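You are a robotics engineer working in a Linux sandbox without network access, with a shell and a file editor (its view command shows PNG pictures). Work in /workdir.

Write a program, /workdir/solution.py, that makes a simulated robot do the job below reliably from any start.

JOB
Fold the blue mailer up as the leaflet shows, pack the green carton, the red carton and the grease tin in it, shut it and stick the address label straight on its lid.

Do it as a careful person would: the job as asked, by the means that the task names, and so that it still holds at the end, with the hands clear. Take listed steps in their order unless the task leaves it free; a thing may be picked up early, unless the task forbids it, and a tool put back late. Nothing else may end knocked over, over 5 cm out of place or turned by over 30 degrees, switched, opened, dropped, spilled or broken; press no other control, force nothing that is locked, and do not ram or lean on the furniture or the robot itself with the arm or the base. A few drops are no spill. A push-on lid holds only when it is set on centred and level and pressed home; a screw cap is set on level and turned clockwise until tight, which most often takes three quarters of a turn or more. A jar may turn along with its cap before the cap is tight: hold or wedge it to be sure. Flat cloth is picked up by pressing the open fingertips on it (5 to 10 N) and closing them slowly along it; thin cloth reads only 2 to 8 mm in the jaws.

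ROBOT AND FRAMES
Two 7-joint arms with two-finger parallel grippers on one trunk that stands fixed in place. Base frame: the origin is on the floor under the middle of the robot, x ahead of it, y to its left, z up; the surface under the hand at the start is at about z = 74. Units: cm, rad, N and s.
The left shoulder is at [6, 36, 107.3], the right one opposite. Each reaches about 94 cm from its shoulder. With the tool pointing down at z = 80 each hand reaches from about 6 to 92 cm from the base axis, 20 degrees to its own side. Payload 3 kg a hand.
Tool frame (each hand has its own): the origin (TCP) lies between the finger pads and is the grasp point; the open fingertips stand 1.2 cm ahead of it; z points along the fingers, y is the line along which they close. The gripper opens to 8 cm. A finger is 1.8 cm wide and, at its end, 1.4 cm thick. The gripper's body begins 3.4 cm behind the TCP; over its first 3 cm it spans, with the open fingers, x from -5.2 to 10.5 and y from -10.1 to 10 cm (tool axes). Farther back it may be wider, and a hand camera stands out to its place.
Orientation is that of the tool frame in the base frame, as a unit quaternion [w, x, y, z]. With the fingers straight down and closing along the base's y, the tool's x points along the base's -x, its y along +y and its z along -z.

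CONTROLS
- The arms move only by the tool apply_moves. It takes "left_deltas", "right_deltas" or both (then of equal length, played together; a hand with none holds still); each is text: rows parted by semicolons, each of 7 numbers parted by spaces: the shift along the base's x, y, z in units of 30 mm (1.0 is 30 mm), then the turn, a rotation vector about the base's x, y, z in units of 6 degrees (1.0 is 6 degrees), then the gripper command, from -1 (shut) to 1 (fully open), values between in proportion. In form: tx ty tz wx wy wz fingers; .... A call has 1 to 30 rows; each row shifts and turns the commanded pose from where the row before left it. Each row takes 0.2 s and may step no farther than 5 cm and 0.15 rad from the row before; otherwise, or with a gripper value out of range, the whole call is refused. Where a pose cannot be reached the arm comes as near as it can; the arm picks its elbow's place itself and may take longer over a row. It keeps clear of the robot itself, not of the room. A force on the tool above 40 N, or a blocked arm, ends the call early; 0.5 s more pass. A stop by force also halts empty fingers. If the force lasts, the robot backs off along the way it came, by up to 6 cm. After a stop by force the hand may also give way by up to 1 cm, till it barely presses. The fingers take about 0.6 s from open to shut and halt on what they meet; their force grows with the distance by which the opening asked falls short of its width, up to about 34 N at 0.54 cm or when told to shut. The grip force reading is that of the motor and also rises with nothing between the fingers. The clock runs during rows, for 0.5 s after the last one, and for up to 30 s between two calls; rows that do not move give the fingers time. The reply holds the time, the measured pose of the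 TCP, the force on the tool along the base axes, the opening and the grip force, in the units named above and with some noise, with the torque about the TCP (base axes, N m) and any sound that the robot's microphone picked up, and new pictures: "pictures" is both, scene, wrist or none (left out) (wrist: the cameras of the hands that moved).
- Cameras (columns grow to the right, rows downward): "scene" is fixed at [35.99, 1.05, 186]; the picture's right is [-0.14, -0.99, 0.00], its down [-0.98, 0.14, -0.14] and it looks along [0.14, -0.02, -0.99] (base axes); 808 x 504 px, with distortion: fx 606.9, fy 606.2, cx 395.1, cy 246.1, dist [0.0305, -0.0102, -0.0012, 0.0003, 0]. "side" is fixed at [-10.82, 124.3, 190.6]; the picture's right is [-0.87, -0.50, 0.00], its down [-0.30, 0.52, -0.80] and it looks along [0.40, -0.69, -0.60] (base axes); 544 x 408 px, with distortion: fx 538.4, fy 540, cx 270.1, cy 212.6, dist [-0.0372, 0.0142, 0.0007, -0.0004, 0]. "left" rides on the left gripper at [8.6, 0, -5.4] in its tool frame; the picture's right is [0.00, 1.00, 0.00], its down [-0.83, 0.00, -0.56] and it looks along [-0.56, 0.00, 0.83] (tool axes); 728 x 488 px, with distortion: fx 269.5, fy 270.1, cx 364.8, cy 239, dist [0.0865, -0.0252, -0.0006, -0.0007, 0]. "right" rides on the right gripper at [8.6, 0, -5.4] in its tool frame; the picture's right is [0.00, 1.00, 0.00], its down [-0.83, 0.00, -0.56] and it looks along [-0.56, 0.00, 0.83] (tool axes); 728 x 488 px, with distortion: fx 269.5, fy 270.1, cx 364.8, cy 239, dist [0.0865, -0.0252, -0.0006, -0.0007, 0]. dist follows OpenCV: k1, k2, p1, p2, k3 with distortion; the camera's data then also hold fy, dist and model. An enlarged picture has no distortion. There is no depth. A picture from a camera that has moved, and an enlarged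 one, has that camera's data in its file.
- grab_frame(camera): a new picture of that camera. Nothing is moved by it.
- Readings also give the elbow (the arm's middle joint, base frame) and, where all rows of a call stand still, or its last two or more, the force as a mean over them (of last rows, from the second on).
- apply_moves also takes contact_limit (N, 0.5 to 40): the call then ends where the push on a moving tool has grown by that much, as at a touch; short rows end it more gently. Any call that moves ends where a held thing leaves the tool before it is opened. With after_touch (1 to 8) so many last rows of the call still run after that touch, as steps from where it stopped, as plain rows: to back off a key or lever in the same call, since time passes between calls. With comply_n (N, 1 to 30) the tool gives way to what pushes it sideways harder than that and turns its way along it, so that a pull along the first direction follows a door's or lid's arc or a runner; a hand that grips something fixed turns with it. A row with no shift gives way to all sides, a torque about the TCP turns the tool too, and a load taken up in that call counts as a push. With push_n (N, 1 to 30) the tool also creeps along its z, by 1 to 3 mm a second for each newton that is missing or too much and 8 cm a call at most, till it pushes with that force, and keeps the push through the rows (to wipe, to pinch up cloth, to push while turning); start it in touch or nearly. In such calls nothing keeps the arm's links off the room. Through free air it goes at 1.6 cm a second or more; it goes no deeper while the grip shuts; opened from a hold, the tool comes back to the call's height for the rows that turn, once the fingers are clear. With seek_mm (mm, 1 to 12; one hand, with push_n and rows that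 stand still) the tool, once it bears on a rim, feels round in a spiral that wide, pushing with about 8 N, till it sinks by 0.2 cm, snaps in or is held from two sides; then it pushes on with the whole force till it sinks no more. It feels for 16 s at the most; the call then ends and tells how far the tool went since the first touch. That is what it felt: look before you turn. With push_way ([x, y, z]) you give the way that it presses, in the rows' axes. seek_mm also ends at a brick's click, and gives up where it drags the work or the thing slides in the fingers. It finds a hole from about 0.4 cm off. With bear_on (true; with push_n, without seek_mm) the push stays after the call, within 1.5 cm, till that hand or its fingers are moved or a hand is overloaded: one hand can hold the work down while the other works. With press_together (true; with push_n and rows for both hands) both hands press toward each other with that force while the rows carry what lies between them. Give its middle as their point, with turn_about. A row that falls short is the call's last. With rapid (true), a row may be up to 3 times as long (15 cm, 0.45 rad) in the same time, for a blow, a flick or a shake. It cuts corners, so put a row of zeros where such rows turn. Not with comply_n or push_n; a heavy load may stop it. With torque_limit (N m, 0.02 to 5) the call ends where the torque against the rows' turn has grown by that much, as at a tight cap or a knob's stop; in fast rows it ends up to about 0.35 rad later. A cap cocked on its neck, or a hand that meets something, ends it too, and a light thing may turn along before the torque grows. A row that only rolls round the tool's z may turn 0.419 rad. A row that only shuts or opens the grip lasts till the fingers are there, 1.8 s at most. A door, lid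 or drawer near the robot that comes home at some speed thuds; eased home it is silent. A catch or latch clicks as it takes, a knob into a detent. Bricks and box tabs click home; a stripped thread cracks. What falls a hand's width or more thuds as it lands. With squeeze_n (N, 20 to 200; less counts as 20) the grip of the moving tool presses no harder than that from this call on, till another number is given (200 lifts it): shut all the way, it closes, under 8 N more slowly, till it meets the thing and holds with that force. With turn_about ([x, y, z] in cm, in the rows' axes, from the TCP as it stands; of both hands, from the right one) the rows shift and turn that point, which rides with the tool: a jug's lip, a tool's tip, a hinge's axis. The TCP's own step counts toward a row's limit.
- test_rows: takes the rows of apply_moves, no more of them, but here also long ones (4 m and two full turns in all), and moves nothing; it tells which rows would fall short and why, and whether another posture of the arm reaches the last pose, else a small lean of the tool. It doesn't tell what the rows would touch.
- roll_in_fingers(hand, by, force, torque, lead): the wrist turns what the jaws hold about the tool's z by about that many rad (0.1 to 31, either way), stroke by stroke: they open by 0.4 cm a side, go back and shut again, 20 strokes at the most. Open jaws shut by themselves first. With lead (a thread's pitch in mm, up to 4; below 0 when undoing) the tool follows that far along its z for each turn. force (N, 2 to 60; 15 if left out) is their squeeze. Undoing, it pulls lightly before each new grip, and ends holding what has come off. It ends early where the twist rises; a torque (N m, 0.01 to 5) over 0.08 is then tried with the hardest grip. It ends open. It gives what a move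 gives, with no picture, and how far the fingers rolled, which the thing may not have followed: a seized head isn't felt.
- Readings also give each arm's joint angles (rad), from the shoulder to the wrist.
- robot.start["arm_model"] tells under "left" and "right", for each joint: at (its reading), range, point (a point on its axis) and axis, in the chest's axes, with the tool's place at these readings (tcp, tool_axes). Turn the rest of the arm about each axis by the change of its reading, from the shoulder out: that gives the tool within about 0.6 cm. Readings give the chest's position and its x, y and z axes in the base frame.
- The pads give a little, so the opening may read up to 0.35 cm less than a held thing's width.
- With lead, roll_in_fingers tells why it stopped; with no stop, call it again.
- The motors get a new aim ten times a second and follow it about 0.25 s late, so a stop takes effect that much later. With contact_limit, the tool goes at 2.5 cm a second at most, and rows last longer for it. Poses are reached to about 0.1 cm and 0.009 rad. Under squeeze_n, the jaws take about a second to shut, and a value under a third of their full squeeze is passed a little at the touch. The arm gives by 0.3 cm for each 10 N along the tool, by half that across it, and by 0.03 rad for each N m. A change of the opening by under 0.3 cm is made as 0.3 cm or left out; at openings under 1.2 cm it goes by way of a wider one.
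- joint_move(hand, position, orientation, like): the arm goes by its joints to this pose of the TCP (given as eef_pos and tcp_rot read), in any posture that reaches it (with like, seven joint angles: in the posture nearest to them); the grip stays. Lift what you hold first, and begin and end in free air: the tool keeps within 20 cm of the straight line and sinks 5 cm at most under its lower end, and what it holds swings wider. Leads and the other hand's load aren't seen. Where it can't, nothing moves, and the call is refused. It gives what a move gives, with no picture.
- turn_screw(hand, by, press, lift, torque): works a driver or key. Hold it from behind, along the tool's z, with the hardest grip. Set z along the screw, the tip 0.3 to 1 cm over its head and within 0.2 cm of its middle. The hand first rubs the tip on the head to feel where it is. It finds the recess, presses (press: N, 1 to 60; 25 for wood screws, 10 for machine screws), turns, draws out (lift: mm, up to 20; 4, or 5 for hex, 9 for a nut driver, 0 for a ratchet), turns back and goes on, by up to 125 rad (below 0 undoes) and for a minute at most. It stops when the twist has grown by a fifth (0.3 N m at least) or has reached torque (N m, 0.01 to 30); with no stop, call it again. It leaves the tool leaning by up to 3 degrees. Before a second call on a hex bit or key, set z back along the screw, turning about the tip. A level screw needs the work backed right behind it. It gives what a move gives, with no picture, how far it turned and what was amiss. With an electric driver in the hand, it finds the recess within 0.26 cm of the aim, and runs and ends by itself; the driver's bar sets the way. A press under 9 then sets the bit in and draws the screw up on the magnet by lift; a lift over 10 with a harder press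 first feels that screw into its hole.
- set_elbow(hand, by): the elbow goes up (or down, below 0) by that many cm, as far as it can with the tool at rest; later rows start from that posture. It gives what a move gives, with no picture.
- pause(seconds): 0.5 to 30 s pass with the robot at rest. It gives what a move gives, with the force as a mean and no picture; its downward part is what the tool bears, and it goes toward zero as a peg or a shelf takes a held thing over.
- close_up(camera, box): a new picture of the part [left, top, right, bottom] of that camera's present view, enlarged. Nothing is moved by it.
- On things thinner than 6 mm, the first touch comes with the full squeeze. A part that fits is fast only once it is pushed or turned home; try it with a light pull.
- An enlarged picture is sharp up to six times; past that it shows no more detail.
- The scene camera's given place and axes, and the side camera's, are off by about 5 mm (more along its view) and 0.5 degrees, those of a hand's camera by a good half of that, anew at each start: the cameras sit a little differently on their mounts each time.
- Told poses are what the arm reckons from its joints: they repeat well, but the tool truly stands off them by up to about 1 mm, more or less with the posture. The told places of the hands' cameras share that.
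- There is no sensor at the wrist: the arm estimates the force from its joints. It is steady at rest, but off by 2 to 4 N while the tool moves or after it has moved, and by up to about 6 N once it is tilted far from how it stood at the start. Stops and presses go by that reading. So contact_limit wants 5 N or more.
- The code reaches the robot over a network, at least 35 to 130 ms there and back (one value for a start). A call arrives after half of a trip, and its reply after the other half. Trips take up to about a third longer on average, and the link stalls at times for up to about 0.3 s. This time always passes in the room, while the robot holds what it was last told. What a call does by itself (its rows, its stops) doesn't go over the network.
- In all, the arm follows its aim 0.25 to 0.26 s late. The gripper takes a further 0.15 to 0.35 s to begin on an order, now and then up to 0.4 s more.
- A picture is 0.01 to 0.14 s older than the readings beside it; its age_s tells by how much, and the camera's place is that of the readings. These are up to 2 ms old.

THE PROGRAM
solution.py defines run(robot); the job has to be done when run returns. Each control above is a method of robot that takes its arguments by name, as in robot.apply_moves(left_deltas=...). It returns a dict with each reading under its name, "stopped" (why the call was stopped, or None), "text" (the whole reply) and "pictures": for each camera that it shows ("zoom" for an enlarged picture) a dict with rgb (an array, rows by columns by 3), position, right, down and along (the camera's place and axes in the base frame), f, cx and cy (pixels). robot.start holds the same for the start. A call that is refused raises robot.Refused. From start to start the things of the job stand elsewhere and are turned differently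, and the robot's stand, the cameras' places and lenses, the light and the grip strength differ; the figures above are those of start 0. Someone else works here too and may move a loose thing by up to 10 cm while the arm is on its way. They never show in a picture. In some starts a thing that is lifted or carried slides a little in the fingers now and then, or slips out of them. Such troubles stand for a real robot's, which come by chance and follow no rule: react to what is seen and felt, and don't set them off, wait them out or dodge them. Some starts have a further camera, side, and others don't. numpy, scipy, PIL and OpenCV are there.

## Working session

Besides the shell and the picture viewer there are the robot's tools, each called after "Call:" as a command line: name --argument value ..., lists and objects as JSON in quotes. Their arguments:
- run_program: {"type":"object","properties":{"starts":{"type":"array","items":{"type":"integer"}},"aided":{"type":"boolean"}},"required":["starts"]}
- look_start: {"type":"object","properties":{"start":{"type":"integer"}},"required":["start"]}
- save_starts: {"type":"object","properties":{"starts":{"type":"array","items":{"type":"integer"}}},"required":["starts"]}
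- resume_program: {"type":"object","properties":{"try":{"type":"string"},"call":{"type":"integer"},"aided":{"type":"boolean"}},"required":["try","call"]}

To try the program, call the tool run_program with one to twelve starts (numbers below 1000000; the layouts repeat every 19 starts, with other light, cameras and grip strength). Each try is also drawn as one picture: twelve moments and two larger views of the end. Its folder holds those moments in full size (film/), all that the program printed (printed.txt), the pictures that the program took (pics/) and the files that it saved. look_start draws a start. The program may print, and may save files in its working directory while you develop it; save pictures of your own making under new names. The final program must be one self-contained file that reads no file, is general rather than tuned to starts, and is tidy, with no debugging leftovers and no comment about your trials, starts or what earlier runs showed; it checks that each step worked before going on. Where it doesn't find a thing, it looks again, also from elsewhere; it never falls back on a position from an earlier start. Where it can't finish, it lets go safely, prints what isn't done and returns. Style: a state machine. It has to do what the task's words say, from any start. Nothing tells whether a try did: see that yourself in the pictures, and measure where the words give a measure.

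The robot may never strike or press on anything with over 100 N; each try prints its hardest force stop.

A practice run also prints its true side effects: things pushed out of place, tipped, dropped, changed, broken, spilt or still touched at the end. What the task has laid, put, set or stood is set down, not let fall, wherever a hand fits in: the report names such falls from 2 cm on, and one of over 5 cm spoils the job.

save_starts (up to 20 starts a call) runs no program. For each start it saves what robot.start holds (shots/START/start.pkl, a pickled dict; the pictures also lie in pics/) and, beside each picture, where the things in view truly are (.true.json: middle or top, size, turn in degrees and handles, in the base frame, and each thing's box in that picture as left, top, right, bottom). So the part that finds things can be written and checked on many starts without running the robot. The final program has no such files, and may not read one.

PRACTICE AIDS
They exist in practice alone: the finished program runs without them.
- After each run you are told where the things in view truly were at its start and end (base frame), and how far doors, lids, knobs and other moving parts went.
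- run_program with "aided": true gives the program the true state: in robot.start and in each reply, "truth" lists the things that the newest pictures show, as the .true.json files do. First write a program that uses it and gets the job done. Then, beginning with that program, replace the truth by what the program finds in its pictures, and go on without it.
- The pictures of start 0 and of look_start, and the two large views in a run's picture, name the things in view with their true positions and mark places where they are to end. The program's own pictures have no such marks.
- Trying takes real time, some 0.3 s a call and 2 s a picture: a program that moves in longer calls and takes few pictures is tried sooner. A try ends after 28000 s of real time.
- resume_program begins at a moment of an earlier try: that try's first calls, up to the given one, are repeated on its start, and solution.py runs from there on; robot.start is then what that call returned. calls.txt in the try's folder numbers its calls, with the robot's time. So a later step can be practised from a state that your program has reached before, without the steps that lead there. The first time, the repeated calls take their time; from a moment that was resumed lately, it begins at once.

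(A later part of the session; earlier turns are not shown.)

```bash
cd /workdir; cat dev/f/00_head.py dev/f/10_arms.py
```

```text
"""Folds a roll-end mailer, packs two cartons and a tin in it, shuts it and labels its lid.

Lengths are in cm and angles in degrees. The mailer's own frame has its origin on the table under
the middle of the floor panel, u along the floor's long side, v toward the lid and z up.
"""
import re
from collections import Counter, namedtuple
from contextlib import suppress
from functools import cached_property

import cv2
import numpy as np
from scipy.spatial.transform import Rotation

TABLE = 74.0
HANDS = ('left', 'right')


class Trouble(Exception):
    """A step did not go as planned."""


class Blocked(Trouble):
    """A hand has run into something."""


class OutOfReach(Trouble):
    """An arm cannot follow its path."""


# ---------------------------------------------------------------- geometry

def vec(*values):
    return np.array(values, float)


def sin(angle):
    return np.sin(np.radians(angle))


def cos(angle):
    return np.cos(np.radians(angle))


def wrap(angle, low=-180.0, span=360.0):
    return (angle - low) % span + low


def rot(vector):
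    """The rotation matrix of a rotation vector in degrees."""
    return cv2.Rodrigues(np.radians(vec(*vector)))[0]


def rotvec(R):
    return np.degrees(Rotation.from_matrix(R).as_rotvec())


def rot_x(angle):
    return rot((angle, 0, 0))


def rot_y(angle):
    return rot((0, angle, 0))


def rot_z(angle):
    return rot((0, 0, angle))


def rise(height):
    return vec(0, 0, height)


TIP = 1.28          # how far the fingertips stand ahead of the TCP
FINGER = 1.45       # a finger's thickness


class Pose(namedtuple('Pose', 'p R jaws rows', defaults=(1,))):
    """A waypoint: the TCP's place and axes, the opening, and the least number of rows to get there."""

    def shifted(self, du=0.0, dv=0.0, dz=0.0, **changes):
        return self._replace(p=self.p + vec(du, dv, dz), **changes)

    def turned(self, Q, about):
        return self._replace(p=vec(*about) + Q @ (self.p - about), R=Q @ self.R)

    def using(self, jaws, rows=1):
        return self._replace(jaws=jaws, rows=rows)


def tool(azimuth, lean=0.0, roll=0.0):
    """Fingers down, with the hand camera toward the azimuth (0 is +u, 90 is +v).

    The hand leans toward its camera by lean, and toward the azimuth plus 90 by roll.
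    """
    return rot_z(azimuth) @ rot_x(-roll) @ rot_y(lean) @ np.diag([1.0, -1.0, -1.0])


def leaning(azimuth, outward, forward):
    """Like tool, but leaning toward +u and toward -v."""
    return rot((forward, outward, 0)) @ tool(azimuth)


def tips_at(point, R, jaws, rows=1, corner=(0, 0, TIP)):
    """The pose that puts this corner of the fingers (tool axes) at the point."""
    return Pose(vec(*point) - R @ corner, R, jaws, rows)


class Frame:
    """The frame of a thing on the table.

    With side -1 it is mirrored in u and the hands swap parts, so one routine serves both ends of
    the mailer: the hand named work is on the side of +u, the hand named aid on the other.
    """

    def __init__(self, x, y, yaw, side=1):
        self.x, self.y, self.yaw, self.side = x, y, yaw, side
        self.origin = vec(x, y, TABLE)
        self.R = rot_z(yaw) @ np.diag([side, 1, 1])
        self.aid, self.work = HANDS[::side]

    def facing(self, side):
        return Frame(self.x, self.y, self.yaw, side)

    def to_base(self, points):
        return self.origin + np.asarray(points, float) @ self.R.T

    def from_base(self, points):
        return (np.asarray(points, float) - self.origin) @ self.R

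    def place(self, pose):
        return pose._replace(p=self.to_base(pose.p), R=self.R @ pose.R @ np.diag([1, self.side, 1]))

    def take(self, pose):
        """The reverse of place."""
        return pose._replace(p=self.from_base(pose.p), R=self.R.T @ pose.R @ np.diag([1, self.side, 1]))

    def offset_from(self, other, radius=10.0):
        """About how far a point at that radius has gone between the two frames."""
        turn = np.radians(abs(wrap(self.yaw - other.yaw)))
        return np.hypot(self.x - other.x, self.y - other.y) + radius * turn


# ---------------------------------------------------------------- the arms

DOWN = tool(180)
PARK = {'left': Pose(vec(58, 38, 108), tool(90, 22), None),
        'right': Pose(vec(58, -38, 108), tool(-90, 22), None)}
PARK_JOINTS = (-0.1, -0.05, -0.05, 2.12, 0.4, 1.17, -1.9)
WRIST_OUT = (-0.5, 0.25, 0.8, 2.35, -0.3, 0.4, -1.0)        # keeps the left forearm out of the lid's swing
MID_YAW = {'left': -75.0, 'right': 75.0}        # the middle of each wrist's range
FAST = dict(step=4.5, turn=8.0)


def split_turn(R, hand):
    """An orientation as a lean (two numbers) and a yaw inside the wrist's range."""
    axis = np.cross(rise(-1), R[:, 2])
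    size = np.linalg.norm(axis)
    lean = axis / max(size, 1e-9) * np.degrees(np.arctan2(size, -R[2, 2]))
    Q = rot(-lean) @ R @ DOWN.T
    return vec(lean[0], lean[1], wrap(np.degrees(np.arctan2(Q[1, 0], Q[0, 0])), MID_YAW[hand] - 180))


def join_turn(parts):
    return rot((parts[0], parts[1], 0)) @ rot_z(parts[2]) @ DOWN


Hold = namedtuple('Hold', 'name least')         # what a hand holds, and the opening below which it is gone


class Arms:
    """Plays paths of waypoints (base frame), keeps the newest readings and watches what the hands hold."""

    def __init__(self, robot):
        self.robot = robot
        self.now = dict(robot.start)
        self.aim = {hand: self.pose(hand) for hand in HANDS}
        self.held = {}
        self.clicks = 0

    def call(self, control, **args):
        try:
            reply = getattr(self.robot, control)(**args)
        except self.robot.Refused as refusal:
            raise Trouble(f'{control} was refused: {refusal}') from None
        self.now.update(reply)
        self.clicks += sum(line.count('click') for line in re.findall(r'heard:.*', reply['text']))
        for hand, hold in list(self.held.items()):
            if self.is_empty(hand, hold.least):
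                del self.held[hand]
                raise Trouble(f'the {hold.name} has slipped out of the {hand} hand')
        return reply

    def is_empty(self, hand, least):
        """Whether the jaws read less than that, and still do so once the hand has come to rest."""
        if self.opening(hand) < least:
            self.now.update(self.robot.pause(seconds=0.5))
        return self.opening(hand) < least

    def confirm_hold(self, hand, name, least, most):
        """Checks by the opening that the jaws have shut on the thing; it is watched till they open."""
        if self.is_empty(hand, least) or self.opening(hand) > most:
            raise Trouble(f'the {name} is not in the {hand} hand')
        self.held[hand] = Hold(name, least)

    def pose(self, hand):
        w, x, y, z = self.now[hand + '_tcp_rot']
        return Pose(vec(*self.now[hand + '_eef_pos']), Rotation.from_quat([x, y, z, w]).as_matrix(),
                    self.opening(hand))

    def tips(self, hand):
        pose = self.pose(hand)
        return pose.p + pose.R[:, 2] * TIP

    def opening(self, hand):
        return self.now[hand + '_opening']

    def force(self, hand):
        return vec(*self.now[hand + '_force'])

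    def wait(self, seconds):
        self.call('pause', seconds=seconds)

    def move(self, paths, step=3.0, turn=6.9):
        """Plays the hands' paths together, waypoint by waypoint; raises Trouble if they are held up."""
        hitches = 0
        while any(paths.values()):
            rows = self.interpolate(paths, step, turn)
            reply = self.play({hand: poses[:30] for hand, poses in rows.items()})
            stop, done = reply['stopped'] or '', 30
            short = re.search(r'\(row (\d+): [^;]*; short by ([\d.]+) cm', reply['text'])
            slid = re.search(r'row (\d+).*left the tool', stop)
            if stop or short or not all(self.on_aim(hand) for hand in rows):
                hitches += 1
                self.settle(rows)
                if slid:                                        # only a flap slid off a finger
                    done = int(slid.group(1))
                elif short and not stop and float(short.group(2)) < 3:      # skirt what is out of reach
                    done = int(short.group(1))
                elif stop:
                    raise Blocked(stop)
                elif short:
                    raise OutOfReach('a hand cannot reach its aim')
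                else:
                    done = min(30, max(map(len, rows.values())) - 1)
                if hitches > 8:
                    raise OutOfReach('a hand does not get to its aim')
            paths = {hand: poses[done:] for hand, poses in rows.items()}

    def touch_down(self, hand, pose, step=0.15, limit=7.0):
        """Goes straight toward the pose till the hand, or what it holds, bears on something; gives what is left."""
        rows = self.interpolate({hand: [pose]}, step, 3.0)
        if self.play({hand: rows[hand][:30]}, contact_limit=limit)['stopped']:
            self.settle([hand])
        return np.linalg.norm(self.aim[hand].p - pose.p)

    def wipe(self, hand, shift, force):
        """Draws the fingertips along by the shift while they press with that force."""
        self.play(self.interpolate({hand: [self.aim[hand].shifted(*shift)]}, 0.15, 3.0), push_n=force)
        self.settle([hand])

    def play(self, rows, **limits):
        return self.call('apply_moves', **limits, **{
            hand + '_deltas': ';'.join(self.row(hand, pose) for pose in poses) for hand, poses in rows.items()})

    def settle(self, hands):
        """After a stop the robot goes on from where the hands are."""
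        for hand in hands:
            self.aim[hand] = self.pose(hand)._replace(jaws=self.aim[hand].jaws)

    def on_aim(self, hand):
        miss = np.linalg.norm(self.pose(hand).p - self.aim[hand].p)
        return miss < 0.45 + 0.035 * np.linalg.norm(self.force(hand))

    def interpolate(self, paths, step, turn):
        rows = {hand: [self.aim[hand]] for hand in paths}
        for index in range(max(map(len, paths.values()))):
            legs, count = {}, 1
            for hand, path in paths.items():
                start, goal = rows[hand][-1], path[min(index, len(path) - 1)]
                first = split_turn(start.R, hand)
                change = split_turn(goal.R, hand) - first
                swing = 20 * max(np.linalg.norm(rotvec(join_turn(first + change * (t + 0.05))
                                                       @ join_turn(first + change * t).T))
                                 for t in (0, 0.5, 0.95))
                count = max(count, np.linalg.norm(goal.p - start.p) / step, swing / turn,
                            goal.rows if index < len(path) else 1)
                legs[hand] = start, goal, first, change
            count = int(np.ceil(count - 0.01))
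            for hand, (start, goal, first, change) in legs.items():
                jaws = start.jaws if goal.jaws is None else goal.jaws
                rows[hand] += [Pose(start.p + (goal.p - start.p) * t, join_turn(first + change * t), jaws)
                               for t in np.arange(1, count + 1) / count]
        return {hand: poses[1:] for hand, poses in rows.items()}

    def row(self, hand, pose):
        last = self.aim[hand]
        if pose.jaws > last.jaws + 0.1:
            self.held.pop(hand, None)
        shift, turn = np.round(pose.p - last.p, 2), np.round(rotvec(pose.R @ last.R.T), 2)
        self.aim[hand] = Pose(last.p + shift, rot(turn) @ last.R, pose.jaws)
        fingers = np.clip(pose.jaws / 4 - 1, -1, 1)
        return ' '.join(f'{number:.5f}' for number in (*shift / 3, *turn / 6, fingers))

    def park(self):
        """Takes the hands up beside the work, their cameras on it and their elbows high."""
        with suppress(OutOfReach):
            self.move({hand: [PARK[hand]] for hand in HANDS}, **FAST)
        for hand in HANDS:
            if np.abs(vec(*self.now[hand + '_joint angles']) - PARK_JOINTS)[[1, 3, 4, 6]].max() > 0.07:
                self.take_posture(hand, PARK[hand], PARK_JOINTS)

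    def take_posture(self, hand, pose, joints):
        """Goes to the pose in the posture nearest to those joint angles."""
        x, y, z, w = Rotation.from_matrix(pose.R).as_quat()
        self.call('joint_move', hand=hand, position=pose.p.tolist(), orientation=[w, x, y, z], like=list(joints))
        self.settle([hand])
```

```bash
cd /workdir; cat dev/f/60_job.py
```

```text
# ---------------------------------------------------------------- the job

SWING = (((7, 118, 4), (12, 118, 9), (18, 118, 15), (26, 118, 23)),      # lid, tuck flap, the hand's tilt
         ((35, 117, 28), (43, 116, 24), (50, 115, 19), (58, 114, 14)),
         ((63, 113, 10), (68, 111, 6), (72, 109, 3)))
SHUT = {'lid': 91.0, 'tuck': 88.5}
LABEL_IN_JAWS = (0.012, 0.3)                    # the least and the most opening

# Where a state that was cut short is taken up again.
RESUME = {'back_wall': 'square_up', 'take_up': 'make_room', 'smooth_label': 'take_label', 'inspect': 'take_label'}
PATIENCE = 15           # how often a state may be entered with no part of the job getting done

# For each of the goods: its place on the floor, how far off its middle and how deep it is gripped.
Slot = namedtuple('Slot', 'u v off_centre depth')
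SLOTS = {'green carton': Slot(2.9, 0.65, 0.95, 0.85),
         'red carton': Slot(-2.9, 0.65, 0.95, 0.85),
         'grease tin': Slot(0.0, -0.3, 0.0, 1.2)}

Stuck = namedtuple('Stuck', 'x y z turn')


def locked(end):
    """The folds of a finished end of the mailer."""
    return {end + ' outer': 89.6, end + ' top': 92.5, end + ' inner': 87.0,
            end + ' front ear': 89.5, end + ' back ear': 89.5, 'front': 89.5, 'back': 89.5}


class Job:
    """The state machine. A state checks whether its step is done, does it if not, and names the next state."""

    def __init__(self, robot):
        self.arms = Arms(robot)
        self.eyes = Eyes(self.arms)
        self.mailer = self.bench = self.good = self.interrupted = None
        self.folds, self.hoped = dict(FLAT), {}
        self.places = {}                # where each of the goods was last seen or laid
        self.side = -1                  # the end whose wall is next
        self.squeezes = 0               # how often that wall has been pressed home
        self.lean = 0.0                 # of the hand that holds one of the goods or the label
        self.visits = Counter()
        self.to_do = ['fold the mailer', *(f'pack the {name}' for name in SLOTS), 'shut the lid', 'stick the label']

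    def run(self):
        state = 'survey'
        while state != 'done' and self.visits[state] < PATIENCE:
            self.visits[state] += 1
            try:
                state = getattr(self, state)()
            except Trouble as trouble:
                print(f'{state}: {trouble}')
                self.visits[state] += 2 * isinstance(trouble, Blocked)
                if state != 'recover':
                    self.interrupted = RESUME.get(state, state)
                state = 'recover'

    # -------- moving and looking

    def go(self, frame, work=None, aid=None, **options):
        paths = {}
        for hand, path in ((frame.work, work), (frame.aid, aid)):
            if path is not None:
                paths[hand] = [frame.place(pose) for pose in ([path] if isinstance(path, Pose) else path)]
        self.arms.move(paths, **options)

    def expect(self, *loose, **hoped):
        """Notes which folds the step may change, and the angles that it works toward."""
        self.hoped = dict(hoped, **{name: self.folds[name] for name in loose})

    def look(self, *free):
        """Measures the mailer's place and the named folds anew, with the hands where they are."""
        self.mailer, self.folds = self.eyes.find_mailer(self.mailer, [self.folds], free, parked=False)

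    def stand_back(self, in_doubt=False):
        """Parks the hands and sees what the step has done."""
        self.arms.park()
        guesses = [dict(self.folds, **self.hoped)] + [self.folds] * in_doubt
        self.mailer, self.folds = self.eyes.find_mailer(self.mailer, guesses, tuple(self.hoped), parked=True)
        self.folds['floor'] *= self.folds['floor'] > 6

    def approach(self, side, work=None, aid=None):
        """Brings the hands to their hovers, makes sure that the mailer is still there, and gives its frame."""
        before = self.mailer
        self.go(before.facing(side), work, aid, **FAST)
        self.look()
        if self.mailer.offset_from(before) > 1.0:
            raise Trouble('the mailer has been moved')
        return self.mailer.facing(side)

    def is_at_mailer(self, point):
        return (np.abs(self.mailer.from_base(point)[:2]) < (9, HALF_DEPTH)).all()

    def tick_off(self, part):
        if part in self.to_do:
            self.to_do.remove(part)
            self.visits.clear()

    # -------- holding the mailer by its front wall

    def hold_card(self, hand, name='mailer'):
        self.arms.confirm_hold(hand, name, 0.12, 0.8)

    def take_front_wall(self, side, u, lean):
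        grip, floor = wall_grip(self.folds['front'], u, lean), self.folds['floor']
        frame = self.approach(side, aid=self.round_the_lid(grip) + [tipped(grip.shifted(0, -1, 9, jaws=4), floor)])
        self.go(frame, aid=[tipped(pose, floor) for pose in (
            grip.shifted(0, -0.4, 3, jaws=4), grip.shifted(0, -0.4, jaws=4, rows=3), grip.using(4), grip.using(0, 5))])
        self.hold_card(frame.aid)
        return frame, grip

    def leave_front_wall(self, frame, grip):
        self.go(frame, aid=grip.using(3.5))
        clear, detour = grip.shifted(*(-3 * grip.R[:, 2]), jaws=3.5, rows=3), self.round_the_lid(grip)
        R = grip.R if detour else tool(180)                     # upright, the wrist keeps farther from the shoulder
        self.go(frame, aid=[clear.shifted(0, -0.5), grip.shifted(-2, -2, 9, jaws=3.5, R=R)] + detour)

    def round_the_lid(self, grip):
        return [grip.shifted(-10, -5, 15, jaws=4)] if self.folds['back'] > 60 else []

    def anchor(self, side):
        """Takes the front wall of the finished box, coming in front of the wings; also gives the way back."""
        grip = wall_grip(89.5, -5, 0, 4.8)
        way = [grip.shifted(*shift, jaws=3.4) for shift in ((-12, -7, 15), (0, -5, 7), (0, -0.5, 4.4))]
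        frame = self.approach(side, aid=way[:2])
        self.go(frame, aid=[way[2], grip.shifted(dv=-0.5, jaws=3.4, rows=4), grip.using(3.4, 2), grip.using(0, 5)])
        self.hold_card(frame.aid)
        return frame, grip, [grip.using(3.4, 4)] + [grip.shifted(*shift, jaws=3.4) for shift in (
            (0, -0.8, 0), (0, -0.8, 4.4), (0, -7, 6), (-12, -7, 15))]

    def carry(self, frame, grip, goal, lift):
        """Takes the mailer by its front wall to the goal, its back edge trailing on the table."""
        self.go(frame, aid=grip.shifted(dz=lift, rows=4))
        self.folds['floor'] = 0.0
        try:
            self.go(goal, aid=grip.shifted(dz=lift), step=2, turn=3.4)
        finally:
            self.mailer = frame_held(self.arms.pose(frame.aid), frame.place(grip), frame)
        if self.arms.touch_down(goal.aid, goal.place(grip)) > 0.15:          # the wall has slid in the jaws
            loose = goal.take(self.arms.aim[goal.aid]).using(1.6, 4)
            self.go(goal, aid=[loose, grip.using(1.6, 3), grip.using(0, 5)])
            self.hold_card(goal.aid)
        else:
            self.go(goal, aid=grip)

    # -------- states: the front and back walls

    def survey(self):
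        self.mailer, self.bench = self.eyes.survey()
        self.places = dict.fromkeys(SLOTS, self.bench.board.frame.to_base(rise(BOARD_TOP + GOOD_HEIGHT)))
        return 'front_wall'

    def near_side(self):
        return 1 if self.mailer.yaw < -90 else -1

    def overhang_lacking(self):
        corner = self.mailer.facing(self.near_side()).to_base((6.5, -HALF_DEPTH - WALL, 0))
        return corner[0] - self.bench.edge + 3.2

    def overhang(self):
        """Pushes the blank by its side flaps till the front wall stands out over the table's edge."""
        need = self.overhang_lacking()
        if need < 0.8:
            return 'front_wall'
        self.expect()
        touches = [tips_at((16.6, 7.95, 0.17), tool(0, -18), 0), tips_at((-16.6, 7.95, 0), tool(180), 0)]
        frame = self.approach(1, *[touch.shifted(dz=10) for touch in touches])
        du, dv = self.bench.push_for(frame, need)
        self.go(frame, *[ease_down(touch, 0.15) for touch in touches])
        ways = []
        for hand, touch in zip((frame.work, frame.aid), touches):
            level = frame.from_base(self.arms.pose(hand).p)[2] + 0.07
            start = touch.shifted(0, 0, level - touch.p[2], rows=2)
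            end = start.shifted(du, dv - 0.7)
            ways.append([start, start.shifted(dv=-0.7), end.using(0, int(need / 0.35) + 3),
                         end.shifted(0, 0.6, 0.3), end.shifted(0, 0.6, 10)])
        self.go(frame, *ways)
        self.mailer = Frame(*frame.to_base((du, dv, 0))[:2], frame.yaw)
        self.stand_back()
        return 'overhang'

    def front_wall(self):
        """One hand pins the floor while the other gets under the front wall and folds it over."""
        if self.folds['front'] > 78:
            return 'square_up'
        if self.folds['front'] < 25 and self.overhang_lacking() >= 0.8:
            return 'overhang'
        self.expect(front=87.0, **{end + ' front ear': -12.0 for end in END.values()})
        hover, down, up = hold_down(-2.5, 1.9, 90, 22)
        fold, back = front_wall_path(self.folds['front'])
        frame = self.approach(self.near_side(), tips_at((6.5, -15.5, 9), tool(-90, 12), 0), hover)
        self.go(frame, aid=down)
        self.go(frame, fold)
        self.arms.wait(15)
        self.go(frame, back)
        self.go(frame, [tips_at((15, -3.5, 10), tool(-80), 0), tips_at((21, 1, 17), tool(-45), 0)], up)
        self.stand_back()
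        return 'front_wall'

    def square_up(self):
        """Sets the blank square, where the back wall can be worked on."""
        if self.folds['back'] > 62 and not self.folds['floor']:
            return 'side_wall'
        goal = self.bench.place_for('back wall', self.near_side())
        if self.mailer.offset_from(goal) < 2.0 + self.folds['floor'] / 10:
            return 'back_wall'
        self.expect('floor', 'back')
        frame, grip = self.take_front_wall(goal.side, -3, 0)
        self.carry(frame, grip, goal, 3.5)
        self.leave_front_wall(goal, grip)
        self.stand_back(in_doubt=True)
        return 'square_up'

    def back_wall(self):
        """Starts the back crease by swinging the floor up, then folds the wall over by the lid."""
        self.expect('lid', floor=0.0, back=78.0)
        frame, grip = self.take_front_wall(1, -6.5, 20)
        if self.folds['back'] < 38:
            self.start_back_crease(frame, grip)
        back = self.folds['back']
        self.go(frame, aid=floor_raised(grip, [angle for angle in (45, 35, 25, 15, 5) if angle < self.folds['floor']]
                                        + [0]))
        self.folds['floor'] = 0.0
        self.go(frame, [tips_at((9, 26, 24), tool(0, 18), 0), behind_tuck(back - 9, 5, gap=1),
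                        behind_tuck(back - 3, 5, 3)])
        self.leave_front_wall(frame, grip)
        hover, down, up = hold_down(-20.5, 0, 180, 10, depth=0.6)
        self.go(frame, aid=hover)
        self.arms.take_posture(frame.aid, frame.place(hover), WRIST_OUT)
        self.go(frame, aid=down)
        self.go(frame, [behind_tuck(angle, np.interp(angle, (42, 90), (5, 3.6)))
                        for angle in (50, 60, 70, 85, 95, 105, 115, 125, 132, 137) if angle > back])
        self.arms.wait(15)
        self.go(frame, [behind_tuck(angle) for angle in (125, 110, 95, 80, 70, 62)]
                + [tips_at((7, 17, 28), tool(0, 18), 0)])
        self.go(frame, tips_at((24, 10, 28), tool(0), 0), up)
        self.stand_back()
        return 'square_up'

    def start_back_crease(self, frame, grip):
        other = frame.facing(-1)
        hover, down, up = hold_down(-7.5, 9.3, 90, 22, 8, jaws=0)
        self.go(other, aid=hover, **FAST)
        self.go(other, aid=down)
        self.go(frame, aid=floor_raised(grip, [angle for angle in (5, 12, 20, 30, 40, 50, 60, 70, 77, 83)
                                               if angle > self.folds['floor']]))
        self.folds.update(floor=44.0, back=45.0)
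        self.arms.wait(10)
        self.go(frame, aid=floor_raised(grip, (72, 60, 50, 44)))
        self.go(other, aid=up + [tips_at((-20, 18, 25), tool(180), 0)])

    # -------- states: the side walls

    def side_wall(self):
        """Folds the ears of one end in, and rolls its side wall over them till the tabs click home."""
        end, first = END[self.side], self.side < 0
        outer, roll_in = self.folds[end + ' outer'], self.folds[end + ' top'] + self.folds[end + ' inner']
        if outer > 76 and (self.arms.clicks >= 2 or self.squeezes >= 2 and roll_in > 150):
            self.folds.update(locked(end))
            self.side, self.squeezes, self.arms.clicks = -self.side, 0, 0
            return 'side_wall' if first else 'centre'
        self.expect('lid', **locked(end))
        goal = self.bench.place_for(end + ' wall', self.side)
        frame, grip = self.take_front_wall(self.side, -5.5, 15 if first else 21)
        self.carry(frame, grip, goal, 1.5)
        self.look(*['back'] * first)
        frame = self.mailer.facing(self.side)
        grip = frame.take(goal.place(grip))
        onward = [on_inner_wall(90, angle, 15, 4.7, 7) for angle in (69, 80)] + [astride_side(11.6, 5.6, 15, 7)]
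        if outer < 30:
            self.fold_ears(frame)
            self.get_under_side(frame, grip)
            self.go(frame, side_rolled(32, 14))
        elif roll_in < 80 and outer < 76:                       # it has sprung back half way
            start = on_inner_wall(outer - 25, roll_in, 25, 4.8)
            self.go(frame, [start.shifted(2, 0, 10), start] + side_rolled(outer - 10, roll_in))
        else:
            onward = side_embraced(outer)
        self.leave_front_wall(frame, grip)
        if first:
            self.prop_back_wall(frame)
        self.go(frame, onward)
        self.lock_side(frame)
        if first:
            self.go(frame, aid=tips_at((-20, 8, 21), tool(180), 0))
        self.stand_back()
        return 'side_wall'

    def fold_ears(self, frame):
        back_ear, front_ear = (f'{END[frame.side]} {name}' for name in ('back ear', 'front ear'))
        back = self.folds['back']
        if self.folds[back_ear] < 68:
            start, last = on_back_ear(0, back, 3, gap=1.2), on_back_ear(72, back)
            self.go(frame, [start.shifted(7, 0, 12, rows=1), start.shifted(4, 0, 2, rows=1), start])
            self.go(frame, [on_back_ear(ear, back) for ear in (0, 20, 35, 50, 65, 90, 110, 125, 140, 146)])
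            self.folds[back_ear] = 81.0
            self.arms.wait(5)
            self.go(frame, [on_back_ear(110, back), on_back_ear(90, back), last, last.shifted(1, -4, 8, R=tool(-90))])
        if self.folds[front_ear] < 65:
            start, last = on_front_ear(-12, 3, gap=0.8), on_front_ear(65)
            self.go(frame, [start.shifted(dz=7, rows=1), start]
                    + [on_front_ear(ear) for ear in (-12, 0, 20, 40, 60, 80, 100, 120, 140)])
            self.folds[front_ear] = 78.0
< truncated lines 302-426 >
... if height is None:
                break
            if height == 6 and np.linalg.norm((pose.shifted(dz=6).p - self.arms.aim['left'].p)) < 0.6:
                return pose
            self.arms.move({'left': [pose.shifted(dz=height)]}, **FAST)
            good = self.eyes.find(GOODS[name], top, ['left']) or height > 6 and good    # glare may hide it from afar
            if not good or good.stands() or self.is_at_mailer(good.top):
                break
            self.places[name] = good.top
        raise Trouble(f'the {name} does not stay in sight and in place')

    def make_room(self):
        """Draws a thing that could not be taken up away from the other goods, by a fingertip on its top."""
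        def room_at(point):
            return min(point[0] - self.bench.edge + 5, *(np.linalg.norm((point - other)[:2]) for other in crowd))

        if 'left' in self.arms.held:
            return 'place'
        name = self.next_good()
        seen = {other: self.eyes.find(GOODS[other], self.places[name]) for other in SLOTS}
        good = seen.pop(name)
        crowd = [other.top for other in seen.values() if other] + [self.mailer.origin]
        if not good or self.is_at_mailer(good.top) or room_at(good.top) > 10:
            return 'pick'
        way = max((3 * rot_z(angle)[:, 0] for angle in range(0, 360, 20)), key=lambda way: room_at(good.top + way))
        lowest = tips_at((*good.top[:2], self.bench.height_at(good.top) + 0.6), tool(90), 0)
        self.arms.move({'left': [lowest.shifted(dz=14), lowest.shifted(dz=8.5)]}, **FAST)
        if self.arms.touch_down('left', lowest, 0.3, 5) > 0.01:
            self.arms.wipe('left', way, 7)
        self.arms.move({'left': [self.arms.aim['left'].shifted(dz=12)]})
        self.stand_back()
        return 'pick'

    def place(self):
        """Lays the cartons side by side on the floor, and the tin on them."""
        if 'left' not in self.arms.held:
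            return 'pick'
        name = self.arms.held['left'].name
        slot = SLOTS[name]
        low = tips_at((-slot.u, slot.v - slot.off_centre, 2.6 + 2.5 * sin(self.lean)), tool(-90, self.lean), 4.3)
        try:
            frame = self.approach(-1, [low.shifted(22 + slot.u, -7, 7.4), low.shifted(16 + slot.u, -1.5, 7.4),
                                       low.shifted(dz=7.4)])
            self.go(frame, [low.shifted(dz=7.4), low.shifted(dz=4.5)])
        finally:                                                # from here on it is sought under the hand
            self.places[name] = vec(*self.arms.tips('left')[:2], TABLE + 2.2)
        self.arms.touch_down('left', frame.place(low), 0.3, 10)
        self.go(frame, frame.take(self.arms.aim['left']).using(5.6, 4))
        self.go(frame, [low.shifted(dz=4.5, jaws=5.6, rows=4), low.shifted(dz=6.4, jaws=5.6),
                        low.shifted(0, -6, 11, jaws=5.6), low.shifted(20 + slot.u, -9, 14, jaws=5.6)])
        self.stand_back()
        return 'pick'

    # -------- states: the lid

    def wing(self):
        """Folds a wing of the lid so far that it springs back to just inside the side wall."""
        side = next((side for side in (1, -1) if self.folds[END[side] + ' wing'] < 86), None)
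        if not side:
            return 'crease_tuck'
        if self.move_box(self.bench.place_for('packing', 1), 6):
            return 'wing'
        name = END[side] + ' wing'
        self.expect('lid', **{name: 93.0})
        frame, _, leave = self.anchor(side)
        now = self.folds[name] - 8 * (self.folds[name] > 20)
        start, last = on_wing(now, 3, gap=1), on_wing(80)
        self.go(frame, [start.shifted(7, 0, 8, rows=1), start.shifted(4, 0, 2, rows=1), start], step=4)
        self.go(frame, [on_wing(angle) for angle in (0, 10, 20, 30, 45, 60, 75, 90, 105, 120, 140, 150, 160)
                        if angle >= now - 5])
        self.arms.wait(8)
        self.go(frame, [on_wing(135), on_wing(110), last, last.shifted(4, -2, 8, R=tool(-90))])
        self.go(frame, aid=leave)
        self.stand_back()
        return 'wing'

    def crease_tuck(self):
        """Starts the tuck flap's crease in the jaws, so that the flap leans forward."""
        self.expect('lid', 'tuck')
        frame, _, leave = self.anchor(-1)
        now = self.folds['tuck'] * (self.folds['tuck'] > 10)
        self.go(frame, [tips_at((16, 3, 29), tool(-30), 4), tuck_pinch(now, 4, 1, off=5), tuck_pinch(now, 4, 3),
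                        tuck_pinch(now, 0, 5)])
        self.hold_card(frame.work, 'tuck flap')
        self.go(frame, [tuck_pinch(angle) for angle in (8, 16, 24, 32, 40, 50) if angle > min(now, 45)])
        self.expect('lid', tuck=25.0)
        self.arms.wait(3)
        self.go(frame, [tuck_pinch(40), tuck_pinch(28), tuck_pinch(25, 4, 4), tuck_pinch(25, 4, 2, off=4)])
        self.go(frame, aid=leave)
        self.stand_back()
        return 'shut'

    def shut(self):
        """Folds the tuck flap down against the lid and, holding both so, swings the lid shut."""
        lid, tuck = self.folds['lid'], self.folds['tuck']
        if lid > 82:
            self.folds.update(SHUT)
            self.tick_off('shut the lid')
            return 'take_label'
        self.expect(**SHUT)
        astride = lid < 62
        if lid < 18:
            self.fold_tuck()
        elif astride:
            self.take_ridge(lid, tuck)
        else:
            self.approach(-1, on_lid(lid, 6.5).shifted(dz=6))
        for legs in SWING:
            legs = [leg for leg in legs if leg[0] > self.folds['lid'] + 2]
            if legs and astride:
                self.look()
                self.go(self.mailer.facing(-1), [astride_ridge(*leg) for leg in legs])
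                self.folds.update(lid=legs[-1][0] - 6.0, tuck=legs[-1][1] + 4.0)
        self.look()
        frame, start = self.mailer.facing(-1), self.folds['lid'] + 7
        self.go(frame, [on_lid(start, 5.5), on_lid(start + 1, 6.5)])
        self.folds.update(lid=start - 6, tuck=178 - start)
        self.look()
        frame = self.mailer.facing(-1)
        self.go(frame, [on_lid(lid, 6.5) for lid in (80, 85, 91, 97) if lid > start])
        self.arms.wait(12)
        self.go(frame, [on_lid(91, 6.5), on_lid(84, 6.5), on_lid(84, 6.5).shifted(dz=8)])
        self.stand_back()
        return 'shut'

    def fold_tuck(self):
        """One finger bears the tuck flap down while the other backs the upright lid."""
        frame = self.approach(-1, [on_tuck_edge(25, 1, above=9).shifted(du=10), on_tuck_edge(25, 1, above=5)])
        self.go(frame, [on_tuck_edge(25, 2, above=1), on_tuck_edge(25, 3, above=0.2)]
                + [on_tuck_edge(tuck) for tuck in (30, 38, 46, 58, 70)])
        self.folds['tuck'] = 70.0
        self.look('tuck')
        if self.folds['tuck'] < 45:
            raise Trouble('the tuck flap has slipped off the finger')
        self.go(self.mailer.facing(-1), [on_tuck_edge(82)] + [
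            astride_ridge(6, tuck, 0, *grip) for tuck, *grip in ((100, 0.8, 0.88), (110, 0.5, 0.96), (118, 0.1, 1))])
        self.folds.update(lid=3.0, tuck=118.0)

    def take_ridge(self, lid, tuck):
        """Gets astride the tuck crease of a lid that has sprung half open."""
        tilt = 10.0
        first = astride_ridge(lid, tuck, tilt, 0.4, 0.7)
        frame = self.approach(-1, first.shifted(dz=7, jaws=8))
        self.go(frame, [first.shifted(dz=2, jaws=8), first]
                + [astride_ridge(lid + 3, tuck + (116 - tuck) * share, tilt, 0, 0.7 + 0.3 * share)
                   for share in (0.2, 0.4, 0.6, 0.8, 1)])
        self.folds['tuck'] = 116.0

    # -------- states: the label

    def take_label(self):
        """Bends up the end of the label that stands out from its feeder, pinches it and peels the label off."""
        def pinch(v, z, jaws, rows):
            return label_pinch(0, v, z, 58, self.lean, jaws, rows)

        self.expect()
        if self.visits['take_label'] > 1 and self.label_clings():
            return 'stick_label'
        label = self.eyes.seek(LABEL, self.bench.label.top)
        if label and self.is_at_mailer(label.top):
            return 'smooth_label'
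        if not label or abs(label.top[2] - TABLE - FEEDER_TOP) > 1:
            raise Trouble('the label is not seen on its feeder')
        # Close to the shoulder the hand has to come in from the side; after a failure it takes the other way.
        self.lean = 35.0 * ((label.top[0] < 43.5) == self.visits['take_label'] % 2)
        self.go(label_frame(label), tips_at((0, 4, 17), tool(0, -35), 3), **FAST)
        feeder = self.follow_label(label)
        self.go(feeder, [label_pinch(0, 1, 16, 58, self.lean or -35, 3, 1), pinch(-4.6, 11, 4.5, 1)], **FAST)
        self.follow_label(label)
        under = [pinch(-4.8, 8, 5.2, 2), pinch(-4.5, 5.3, 5.2, 2), pinch(-2.55, 5.3, 5.2, 4), pinch(-2.55, 6.5, 5.2, 4)]
        lift = [pinch(-2.55 + 0.4 * t ** 2, 6.5 + 1.6 * t, 5.2 - 3.7 * t, 2) for t in np.arange(1, 7) / 6]
        self.go(feeder, under + lift)
        with suppress(Blocked):                                 # the opening tells whether the pinch has worked
            self.go(feeder, lift[-1].using(0, 5))
        self.arms.confirm_hold('right', 'label', *LABEL_IN_JAWS)
        self.go(feeder, [pinch(-1.4, 11, 0, 6), pinch(2, 16, 0, 8)])
        return 'stick_label'

    def label_clings(self):
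        """Shuts the jaws, and so takes hold of the label again if it is glued to a finger."""
        self.arms.move({'right': [self.arms.aim['right'].using(0, 8)]})
        with suppress(Trouble):
            self.arms.confirm_hold('right', 'label', *LABEL_IN_JAWS)
        return 'right' in self.arms.held

    def follow_label(self, before):
        """The label's frame, if it is still where it was."""
        label = self.eyes.find(LABEL, before.top, ['right'])
        if not label or label_frame(label).offset_from(label_frame(before), 4) > 1.2:
            raise Trouble('the label is not where it was')
        return label_frame(label)

    def stick_label(self):
        """Lays the label's free end on the lid, pins it there and lets go of the other end."""
        if 'right' not in self.arms.held:
            return 'take_label'
        held, pitch = Pinched(self.lean, 0.0, 0.0, 5.0), 35 + 0.43 * self.lean
        shown = label_pinch(LABEL_U, -4, 13.5, pitch, held.lean, 0)
        pin = tips_at((LABEL_U, 3, RIM), tool(105, 25 + 0.29 * held.lean), 2.4, corner=(0.85, 0, TIP))
        frame = self.approach(1, [label_pinch(LABEL_U, -4, 18, 58, held.lean, 0, 1), shown])
        self.go(frame, aid=tips_at((-12, 8, 22), tool(135), 2.4))
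        held = self.watch_label(frame, held)
        lay, leave = label_laid(held, pitch)
        self.go(frame, aid=pin.shifted(0, 2, 3))
        frame = self.approach(1, lay[0].shifted(dz=1.3))
        self.go(frame, lay[:2])
        del self.arms.held['right']                             # from here on the glue holds it
        self.go(frame, lay[2:])
        self.go(frame, aid=[pin.shifted(dz=1, rows=3), pin.shifted(dz=0.2, rows=3), pin.shifted(dz=-0.35, rows=6)])
        self.go(frame, leave)
        self.go(frame, [leave[-1].shifted(0, -3, 5), tips_at((16, -6, 22), tool(0), 1.5)],
                [pin.shifted(dz=1, rows=3), pin.shifted(dz=7)])
        self.stand_back()
        return 'smooth_label'

    def watch_label(self, frame, planned):
        """How the label lies in the right hand, seen from the left one; as it was pinched if it cannot be made out."""
        for v, z, lean in ((5, 14, 27), (6, 16, 20)):
            self.go(frame, aid=tips_at((LABEL_U, v, z), tool(105, lean), 2.4))
            held = self.eyes.find_held_label('right', 'left', planned)
            if held:
                return held
        return planned

    def smooth_label(self):
        """Dabs the label down along its length, and presses the lid home beside it."""
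        label = self.label_on_lid()
        dabs = [tips_at((-label.x, label.y + v, RIM), tool(-90), 2.2) for v in (3, 0, -3)]
        frame = self.approach(-1, dabs[0].shifted(dz=7))
        self.go(frame, [dab.shifted(dz=dz, rows=rows) for dab in dabs
                        for dz, rows in ((2, 2), (0.35, 3), (-0.25, 4), (0.35, 3), (2, 2))])
        touch = tips_at((-label.x, -4.1, RIM), tool(-90), 8)
        frame = self.approach(-1, touch.shifted(dz=9))
        self.go(frame, [touch.shifted(dz=4), touch.shifted(dz=0.4, rows=6), touch.shifted(dz=-1.0, rows=5)])
        self.arms.wait(5)
        self.go(frame, [touch.shifted(dz=0.4, rows=4), touch.shifted(dz=9)])
        self.stand_back()
        return 'inspect'

    def label_on_lid(self):
        """The label's place, turn and height in the mailer's frame."""
        label = self.eyes.seek(LABEL, self.mailer.to_base((LABEL_U, 0, RIM)))
        if not label or not self.is_at_mailer(label.top):
            raise Trouble('the label is not seen on the lid')
        return Stuck(*self.mailer.from_base(label.top), wrap(label.yaw - self.mailer.yaw, -90, 180))

    def inspect(self):
        label = self.label_on_lid()
        if label.z > RIM + 0.35:                                # the lid or the label still stands up
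            return 'smooth_label'
        if abs(label.turn) < 6 and abs(label.x) < 5.8 and abs(label.y) < 1.6:
            self.tick_off('stick the label')
        return 'done'

    # -------- states: when something goes wrong

    def recover(self):
        """Takes the hands away, sees how things stand, and goes back to the step."""
        self.withdraw(keep=(*SLOTS, 'label'))
        if self.mailer:
            self.stand_back(in_doubt=True)
        return self.interrupted

    def withdraw(self, keep=()):
        """Sets down and lets go of all but the things to keep, and backs the hands out to their parks."""
        arms = self.arms
        arms.settle(HANDS)
        for hand, hold in list(arms.held.items()):
            if hold.name not in (*keep, 'tuck flap'):
                with suppress(Trouble):
                    depth = arms.tips(hand)[2] - TABLE - 0.5
                    arms.touch_down(hand, arms.aim[hand].shifted(dz=-depth), max(depth / 30, 0.2))
        ways = {}
        for hand in HANDS:
            here = arms.aim[hand]
            if hand not in arms.held or arms.held[hand].name not in keep:
                here = here.using(min(arms.opening(hand) + 2, 8), 4)
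            if self.mailer and arms.tips(hand)[2] < TABLE + 30:
                ways[hand] = way_out(here, self.mailer.facing(1 if hand == 'right' else -1))
        for leg in range(3):
            try:
                arms.move({hand: [way[leg]] for hand, way in ways.items()}, step=2)
            except Trouble:
                arms.settle(HANDS)
        arms.park()
        arms.settle(HANDS)


def run(robot):
    job = Job(robot)
    try:
        job.run()
    finally:
        if job.to_do:
            with suppress(Trouble):
                job.withdraw()
            print('Not done:', ', '.join(job.to_do))
```

```bash
cd /workdir; cat dev/res.py; sed -n 40,70p runs/150_start109/calls.txt; grep -n "back_wall" runs/150_start109/log.txt | cut -c1-200 | head -40
```

```text
# usage: res.py RUN CALL [custom.py] [STOP=state] : builds a dev solution that resumes the job
import sys, json, subprocess, re
run, call = sys.argv[1], int(sys.argv[2])
custom = next((a for a in sys.argv[3:] if a.endswith('.py')), None)
stop = next((a[5:] for a in sys.argv[3:] if a.startswith('STOP=')), None)
first = next((a[6:] for a in sys.argv[3:] if a.startswith('STATE=')), None)
L = open(f'/workdir/{run}/log.txt').read().split('\n')
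cal = next(l for l in L if l.startswith('CAL'))[4:]
i = cal.index('} [') + 1
st = [json.loads(l[6:]) for l in L if l.startswith('STATE')]
st = [s for s in st if s['call'] <= call][-1]
code = f'''
_CAMS, _B, _S = json.loads({cal[:i]!r}), json.loads({cal[i:]!r}), json.loads({json.dumps(st)!r})
STOP = {stop!r}
def _survey(self):
    e = self.eyes
    for n, c in _CAMS.items(): e.cameras[n].cast, e.cameras[n].mount = c[0], vec(*c[1:])
    e.overhead = e.view('scene'); e.table = grid(_B[0] - 4, _B[1], -62, 66, 0, 0.25)
    self.bench = Bench(_B[0], _B[1], Frame(*_B[2]), Thing(vec(*_B[3]), _B[4]))
    self.mailer = Frame(*_S['mailer'])
    for k in 'folds hoped to_do side squeezes lean interrupted'.split(): setattr(self, k, _S[k])
    self.arms.clicks = _S.get('clicks', 0)
    self.places = {{k: vec(*v) for k, v in _S['places'].items()}}
    self.arms.held = {{k: Hold(*v) for k, v in _S['held'].items()}}
    for h in HANDS:
        if self.arms.opening(h) < .4: self.arms.aim[h] = self.arms.aim[h].using(0)
        elif h in self.arms.held: self.arms.aim[h] = self.arms.aim[h].using(4.3)
    log('CAL', json.dumps(_CAMS), json.dumps(_B))
    if 'custom' in globals():
        r = custom(self)
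        if not r: raise Halt
        return r
    return {first or st['state']!r}
Job.survey = _survey
_init = Arms.__init__
def _i(self, robot):
    robot.start.update(robot.pause(seconds=0.5)); _init(self, robot)
Arms.__init__ = _i
def snap(job, name, cams=('scene', 'left', 'right'), r=16):
    from PIL import Image
    for c in cams:
        v = job.eyes.close_view(job.mailer.to_base((0, 0, 5)), r) if c == 'scene' else job.eyes.view(c) if c != 'side' else View(job.arms.call('grab_frame', camera='side')['pictures']['side'], Camera())
        Image.fromarray(v.rgb.astype('uint8')).save(f'{{name}}_{{c}}.png')
'''
if custom: code += open(custom).read()
open('/workdir/dev/f/92_res.py', 'w').write(code)
subprocess.run(['/workdir/dev/mk.sh', '90_dev.py', '91_truth.py', '92_res.py'])
print(st['state'], st['call'], st['mailer'])
40 93.9 s apply_moves
41 95.4 s apply_moves
42 96.8 s apply_moves
43 102.3 s apply_moves
44 103.1 s apply_moves
45 104.4 s apply_moves
46 106.2 s apply_moves
47 109.4 s apply_moves
48 109.6 s close_up
49 109.8 s grab_frame
50 109.9 s grab_frame
51 113.8 s apply_moves
52 114.0 s close_up
53 114.1 s grab_frame
54 114.3 s grab_frame
55 119.3 s apply_moves
56 122.4 s apply_moves
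57 128.7 s apply_moves
58 133.3 s apply_moves
59 144.0 s pause
60 146.2 s apply_moves
61 151.1 s apply_moves
62 154.5 s apply_moves
63 157.8 s apply_moves
64 159.8 s apply_moves
65 161.6 s apply_moves
66 168.3 s apply_moves
67 170.1 s apply_moves
68 173.7 s apply_moves
69 175.4 s apply_moves
70 176.8 s apply_moves
53:== back_wall call 50
54:STATE {"state": "back_wall", "call": 50, "mailer": [50.54, 2.44, -89.93], "folds": {"floor": 0.0, "front": 86.63775707315605, "back": 0.20442030470753908, "lid": 0.0, "tuck": 0.0, "right outer": 0.
56:      LOOK approach:1431<take_front_wall:1451<back_wall:1562 [50.55, 2.45, -89.94] d=0.01 s=0.90 ERR=0.20 | 
64:#62 t=154 back_wall:1566 | l e0.02 F2,0,2 o0.27 el21,25 
65:#63 t=158 back_wall:1569 | r e0.09 F3,1,0 o0.00 el33,-25 
68:#66 t=168 back_wall:1573 | l e0.53 F0,3,13 o7.98 el25,26 
69:#67 t=170 back_wall:1573 | l e0.82 F-4,5,22 o7.98 el25,26 
70:#68 t=174 back_wall:1574 | r e13.04 F1,-1,-1 o0.00 el14,-30 stopped in row 15 (left hand): the force on the tool passed its limit at 40 N (the readings are the left forearm leant on something, up t
95:== back_wall call 91
96:STATE {"state": "back_wall", "call": 91, "mailer": [50.6, 2.49, -89.67], "folds": {"floor": 34.17512725154278, "front": 52.31948892959424, "back": 71.55725212458883, "lid": -0.604106247164704, "tuc
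98:      LOOK approach:1431<take_front_wall:1451<back_wall:1562 [50.59, 2.5, -89.64] d=0.01 s=0.61 ERR=1.57 | F=85 B=37
111:== back_wall call 104
112:STATE {"state": "back_wall", "call": 104, "mailer": [50.58, 2.49, -89.66], "folds": {"floor": 34.51086906287545, "front": 51.86080768124357, "back": 71.69424323892774, "lid": -0.19391662148009725,
114:      LOOK approach:1431<take_front_wall:1451<back_wall:1562 [50.59, 2.5, -89.64] d=0.02 s=0.61 ERR=1.58 | F=85 B=37
127:== back_wall call 117
128:STATE {"state": "back_wall", "call": 117, "mailer": [50.6, 2.5, -89.66], "folds": {"floor": 34.37109609488956, "front": 51.93724832489108, "back": 71.71335922298822, "lid": -0.33902002385022406, "
130:      LOOK approach:1431<take_front_wall:1451<back_wall:1562 [50.59, 2.49, -89.63] d=0.01 s=0.61 ERR=1.58 | F=85 B=37
143:== back_wall call 130
144:STATE {"state": "back_wall", "call": 130, "mailer": [50.59, 2.51, -89.68], "folds": {"floor": 34.37055368811908, "front": 52.02064907232738, "back": 71.67834803262032, "lid": -0.36097523580197216,
146:      LOOK approach:1431<take_front_wall:1451<back_wall:1562 [50.58, 2.52, -89.65] d=0.03 s=0.62 ERR=1.56 | F=85 B=37
161:== back_wall call 144
162:STATE {"state": "back_wall", "call": 144, "mailer": [50.58, 2.47, -89.65], "folds": {"floor": 34.597214179348796, "front": 51.79640943556275, "back": 71.71620548517515, "lid": -0.11221445844762432
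164:      LOOK approach:1431<take_front_wall:1451<back_wall:1562 [50.6, 2.5, -89.63] d=0.04 s=0.62 ERR=1.59 | F=85 B=37
177:== back_wall call 157
178:STATE {"state": "back_wall", "call": 157, "mailer": [50.6, 2.5, -89.67], "folds": {"floor": 34.29372772295778, "front": 51.909106974616634, "back": 71.76767719632129, "lid": -0.45171950185247695, 
180:      LOOK approach:1431<take_front_wall:1451<back_wall:1562 [50.59, 2.5, -89.65] d=0.01 s=0.61 ERR=1.57 | F=85 B=37
193:== back_wall call 170
194:STATE {"state": "back_wall", "call": 170, "mailer": [50.59, 2.49, -89.65], "folds": {"floor": 34.59161222477226, "front": 51.76590348103839, "back": 71.9379765683189, "lid": -0.3459055227626985, "
196:      LOOK approach:1431<take_front_wall:1451<back_wall:1562 [50.6, 2.49, -89.63] d=0.01 s=0.61 ERR=1.59 | F=85 B=37
209:== back_wall call 183
210:STATE {"state": "back_wall", "call": 183, "mailer": [50.6, 2.49, -89.66], "folds": {"floor": 34.3075049719779, "front": 52.02620029818778, "back": 71.65484203239403, "lid": -0.30831783338801183, "
212:      LOOK approach:1431<take_front_wall:1451<back_wall:1562 [50.59, 2.5, -89.63] d=0.02 s=0.62 ERR=1.57 | F=85 B=37
225:== back_wall call 196
226:STATE {"state": "back_wall", "call": 196, "mailer": [50.59, 2.49, -89.65], "folds": {"floor": 34.572141303130145, "front": 51.8078478143445, "back": 71.92595015171945, "lid": -0.3337911897201981, 
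228:      LOOK approach:1431<take_front_wall:1451<back_wall:1562 [50.59, 2.49, -89.62] d=0.01 s=0.61 ERR=1.59 | F=85 B=37
241:== back_wall call 209
242:STATE {"state": "back_wall", "call": 209, "mailer": [50.6, 2.5, -89.67], "folds": {"floor": 34.35393691360354, "front": 51.977706825190715, "back": 71.72341677258389, "lid": -0.3533190409328351, "
244:      LOOK approach:1431<take_front_wall:1451<back_wall:1562 [50.59, 2.51, -89.64] d=0.03 s=0.61 ERR=1.57 | F=85 B=37
257:== back_wall call 222
258:STATE {"state": "back_wall", "call": 222, "mailer": [50.6, 2.51, -89.68], "folds": {"floor": 34.304813158817986, "front": 52.105020122396176, "back": 71.61957506004374, "lid": -0.29879748140408774
```

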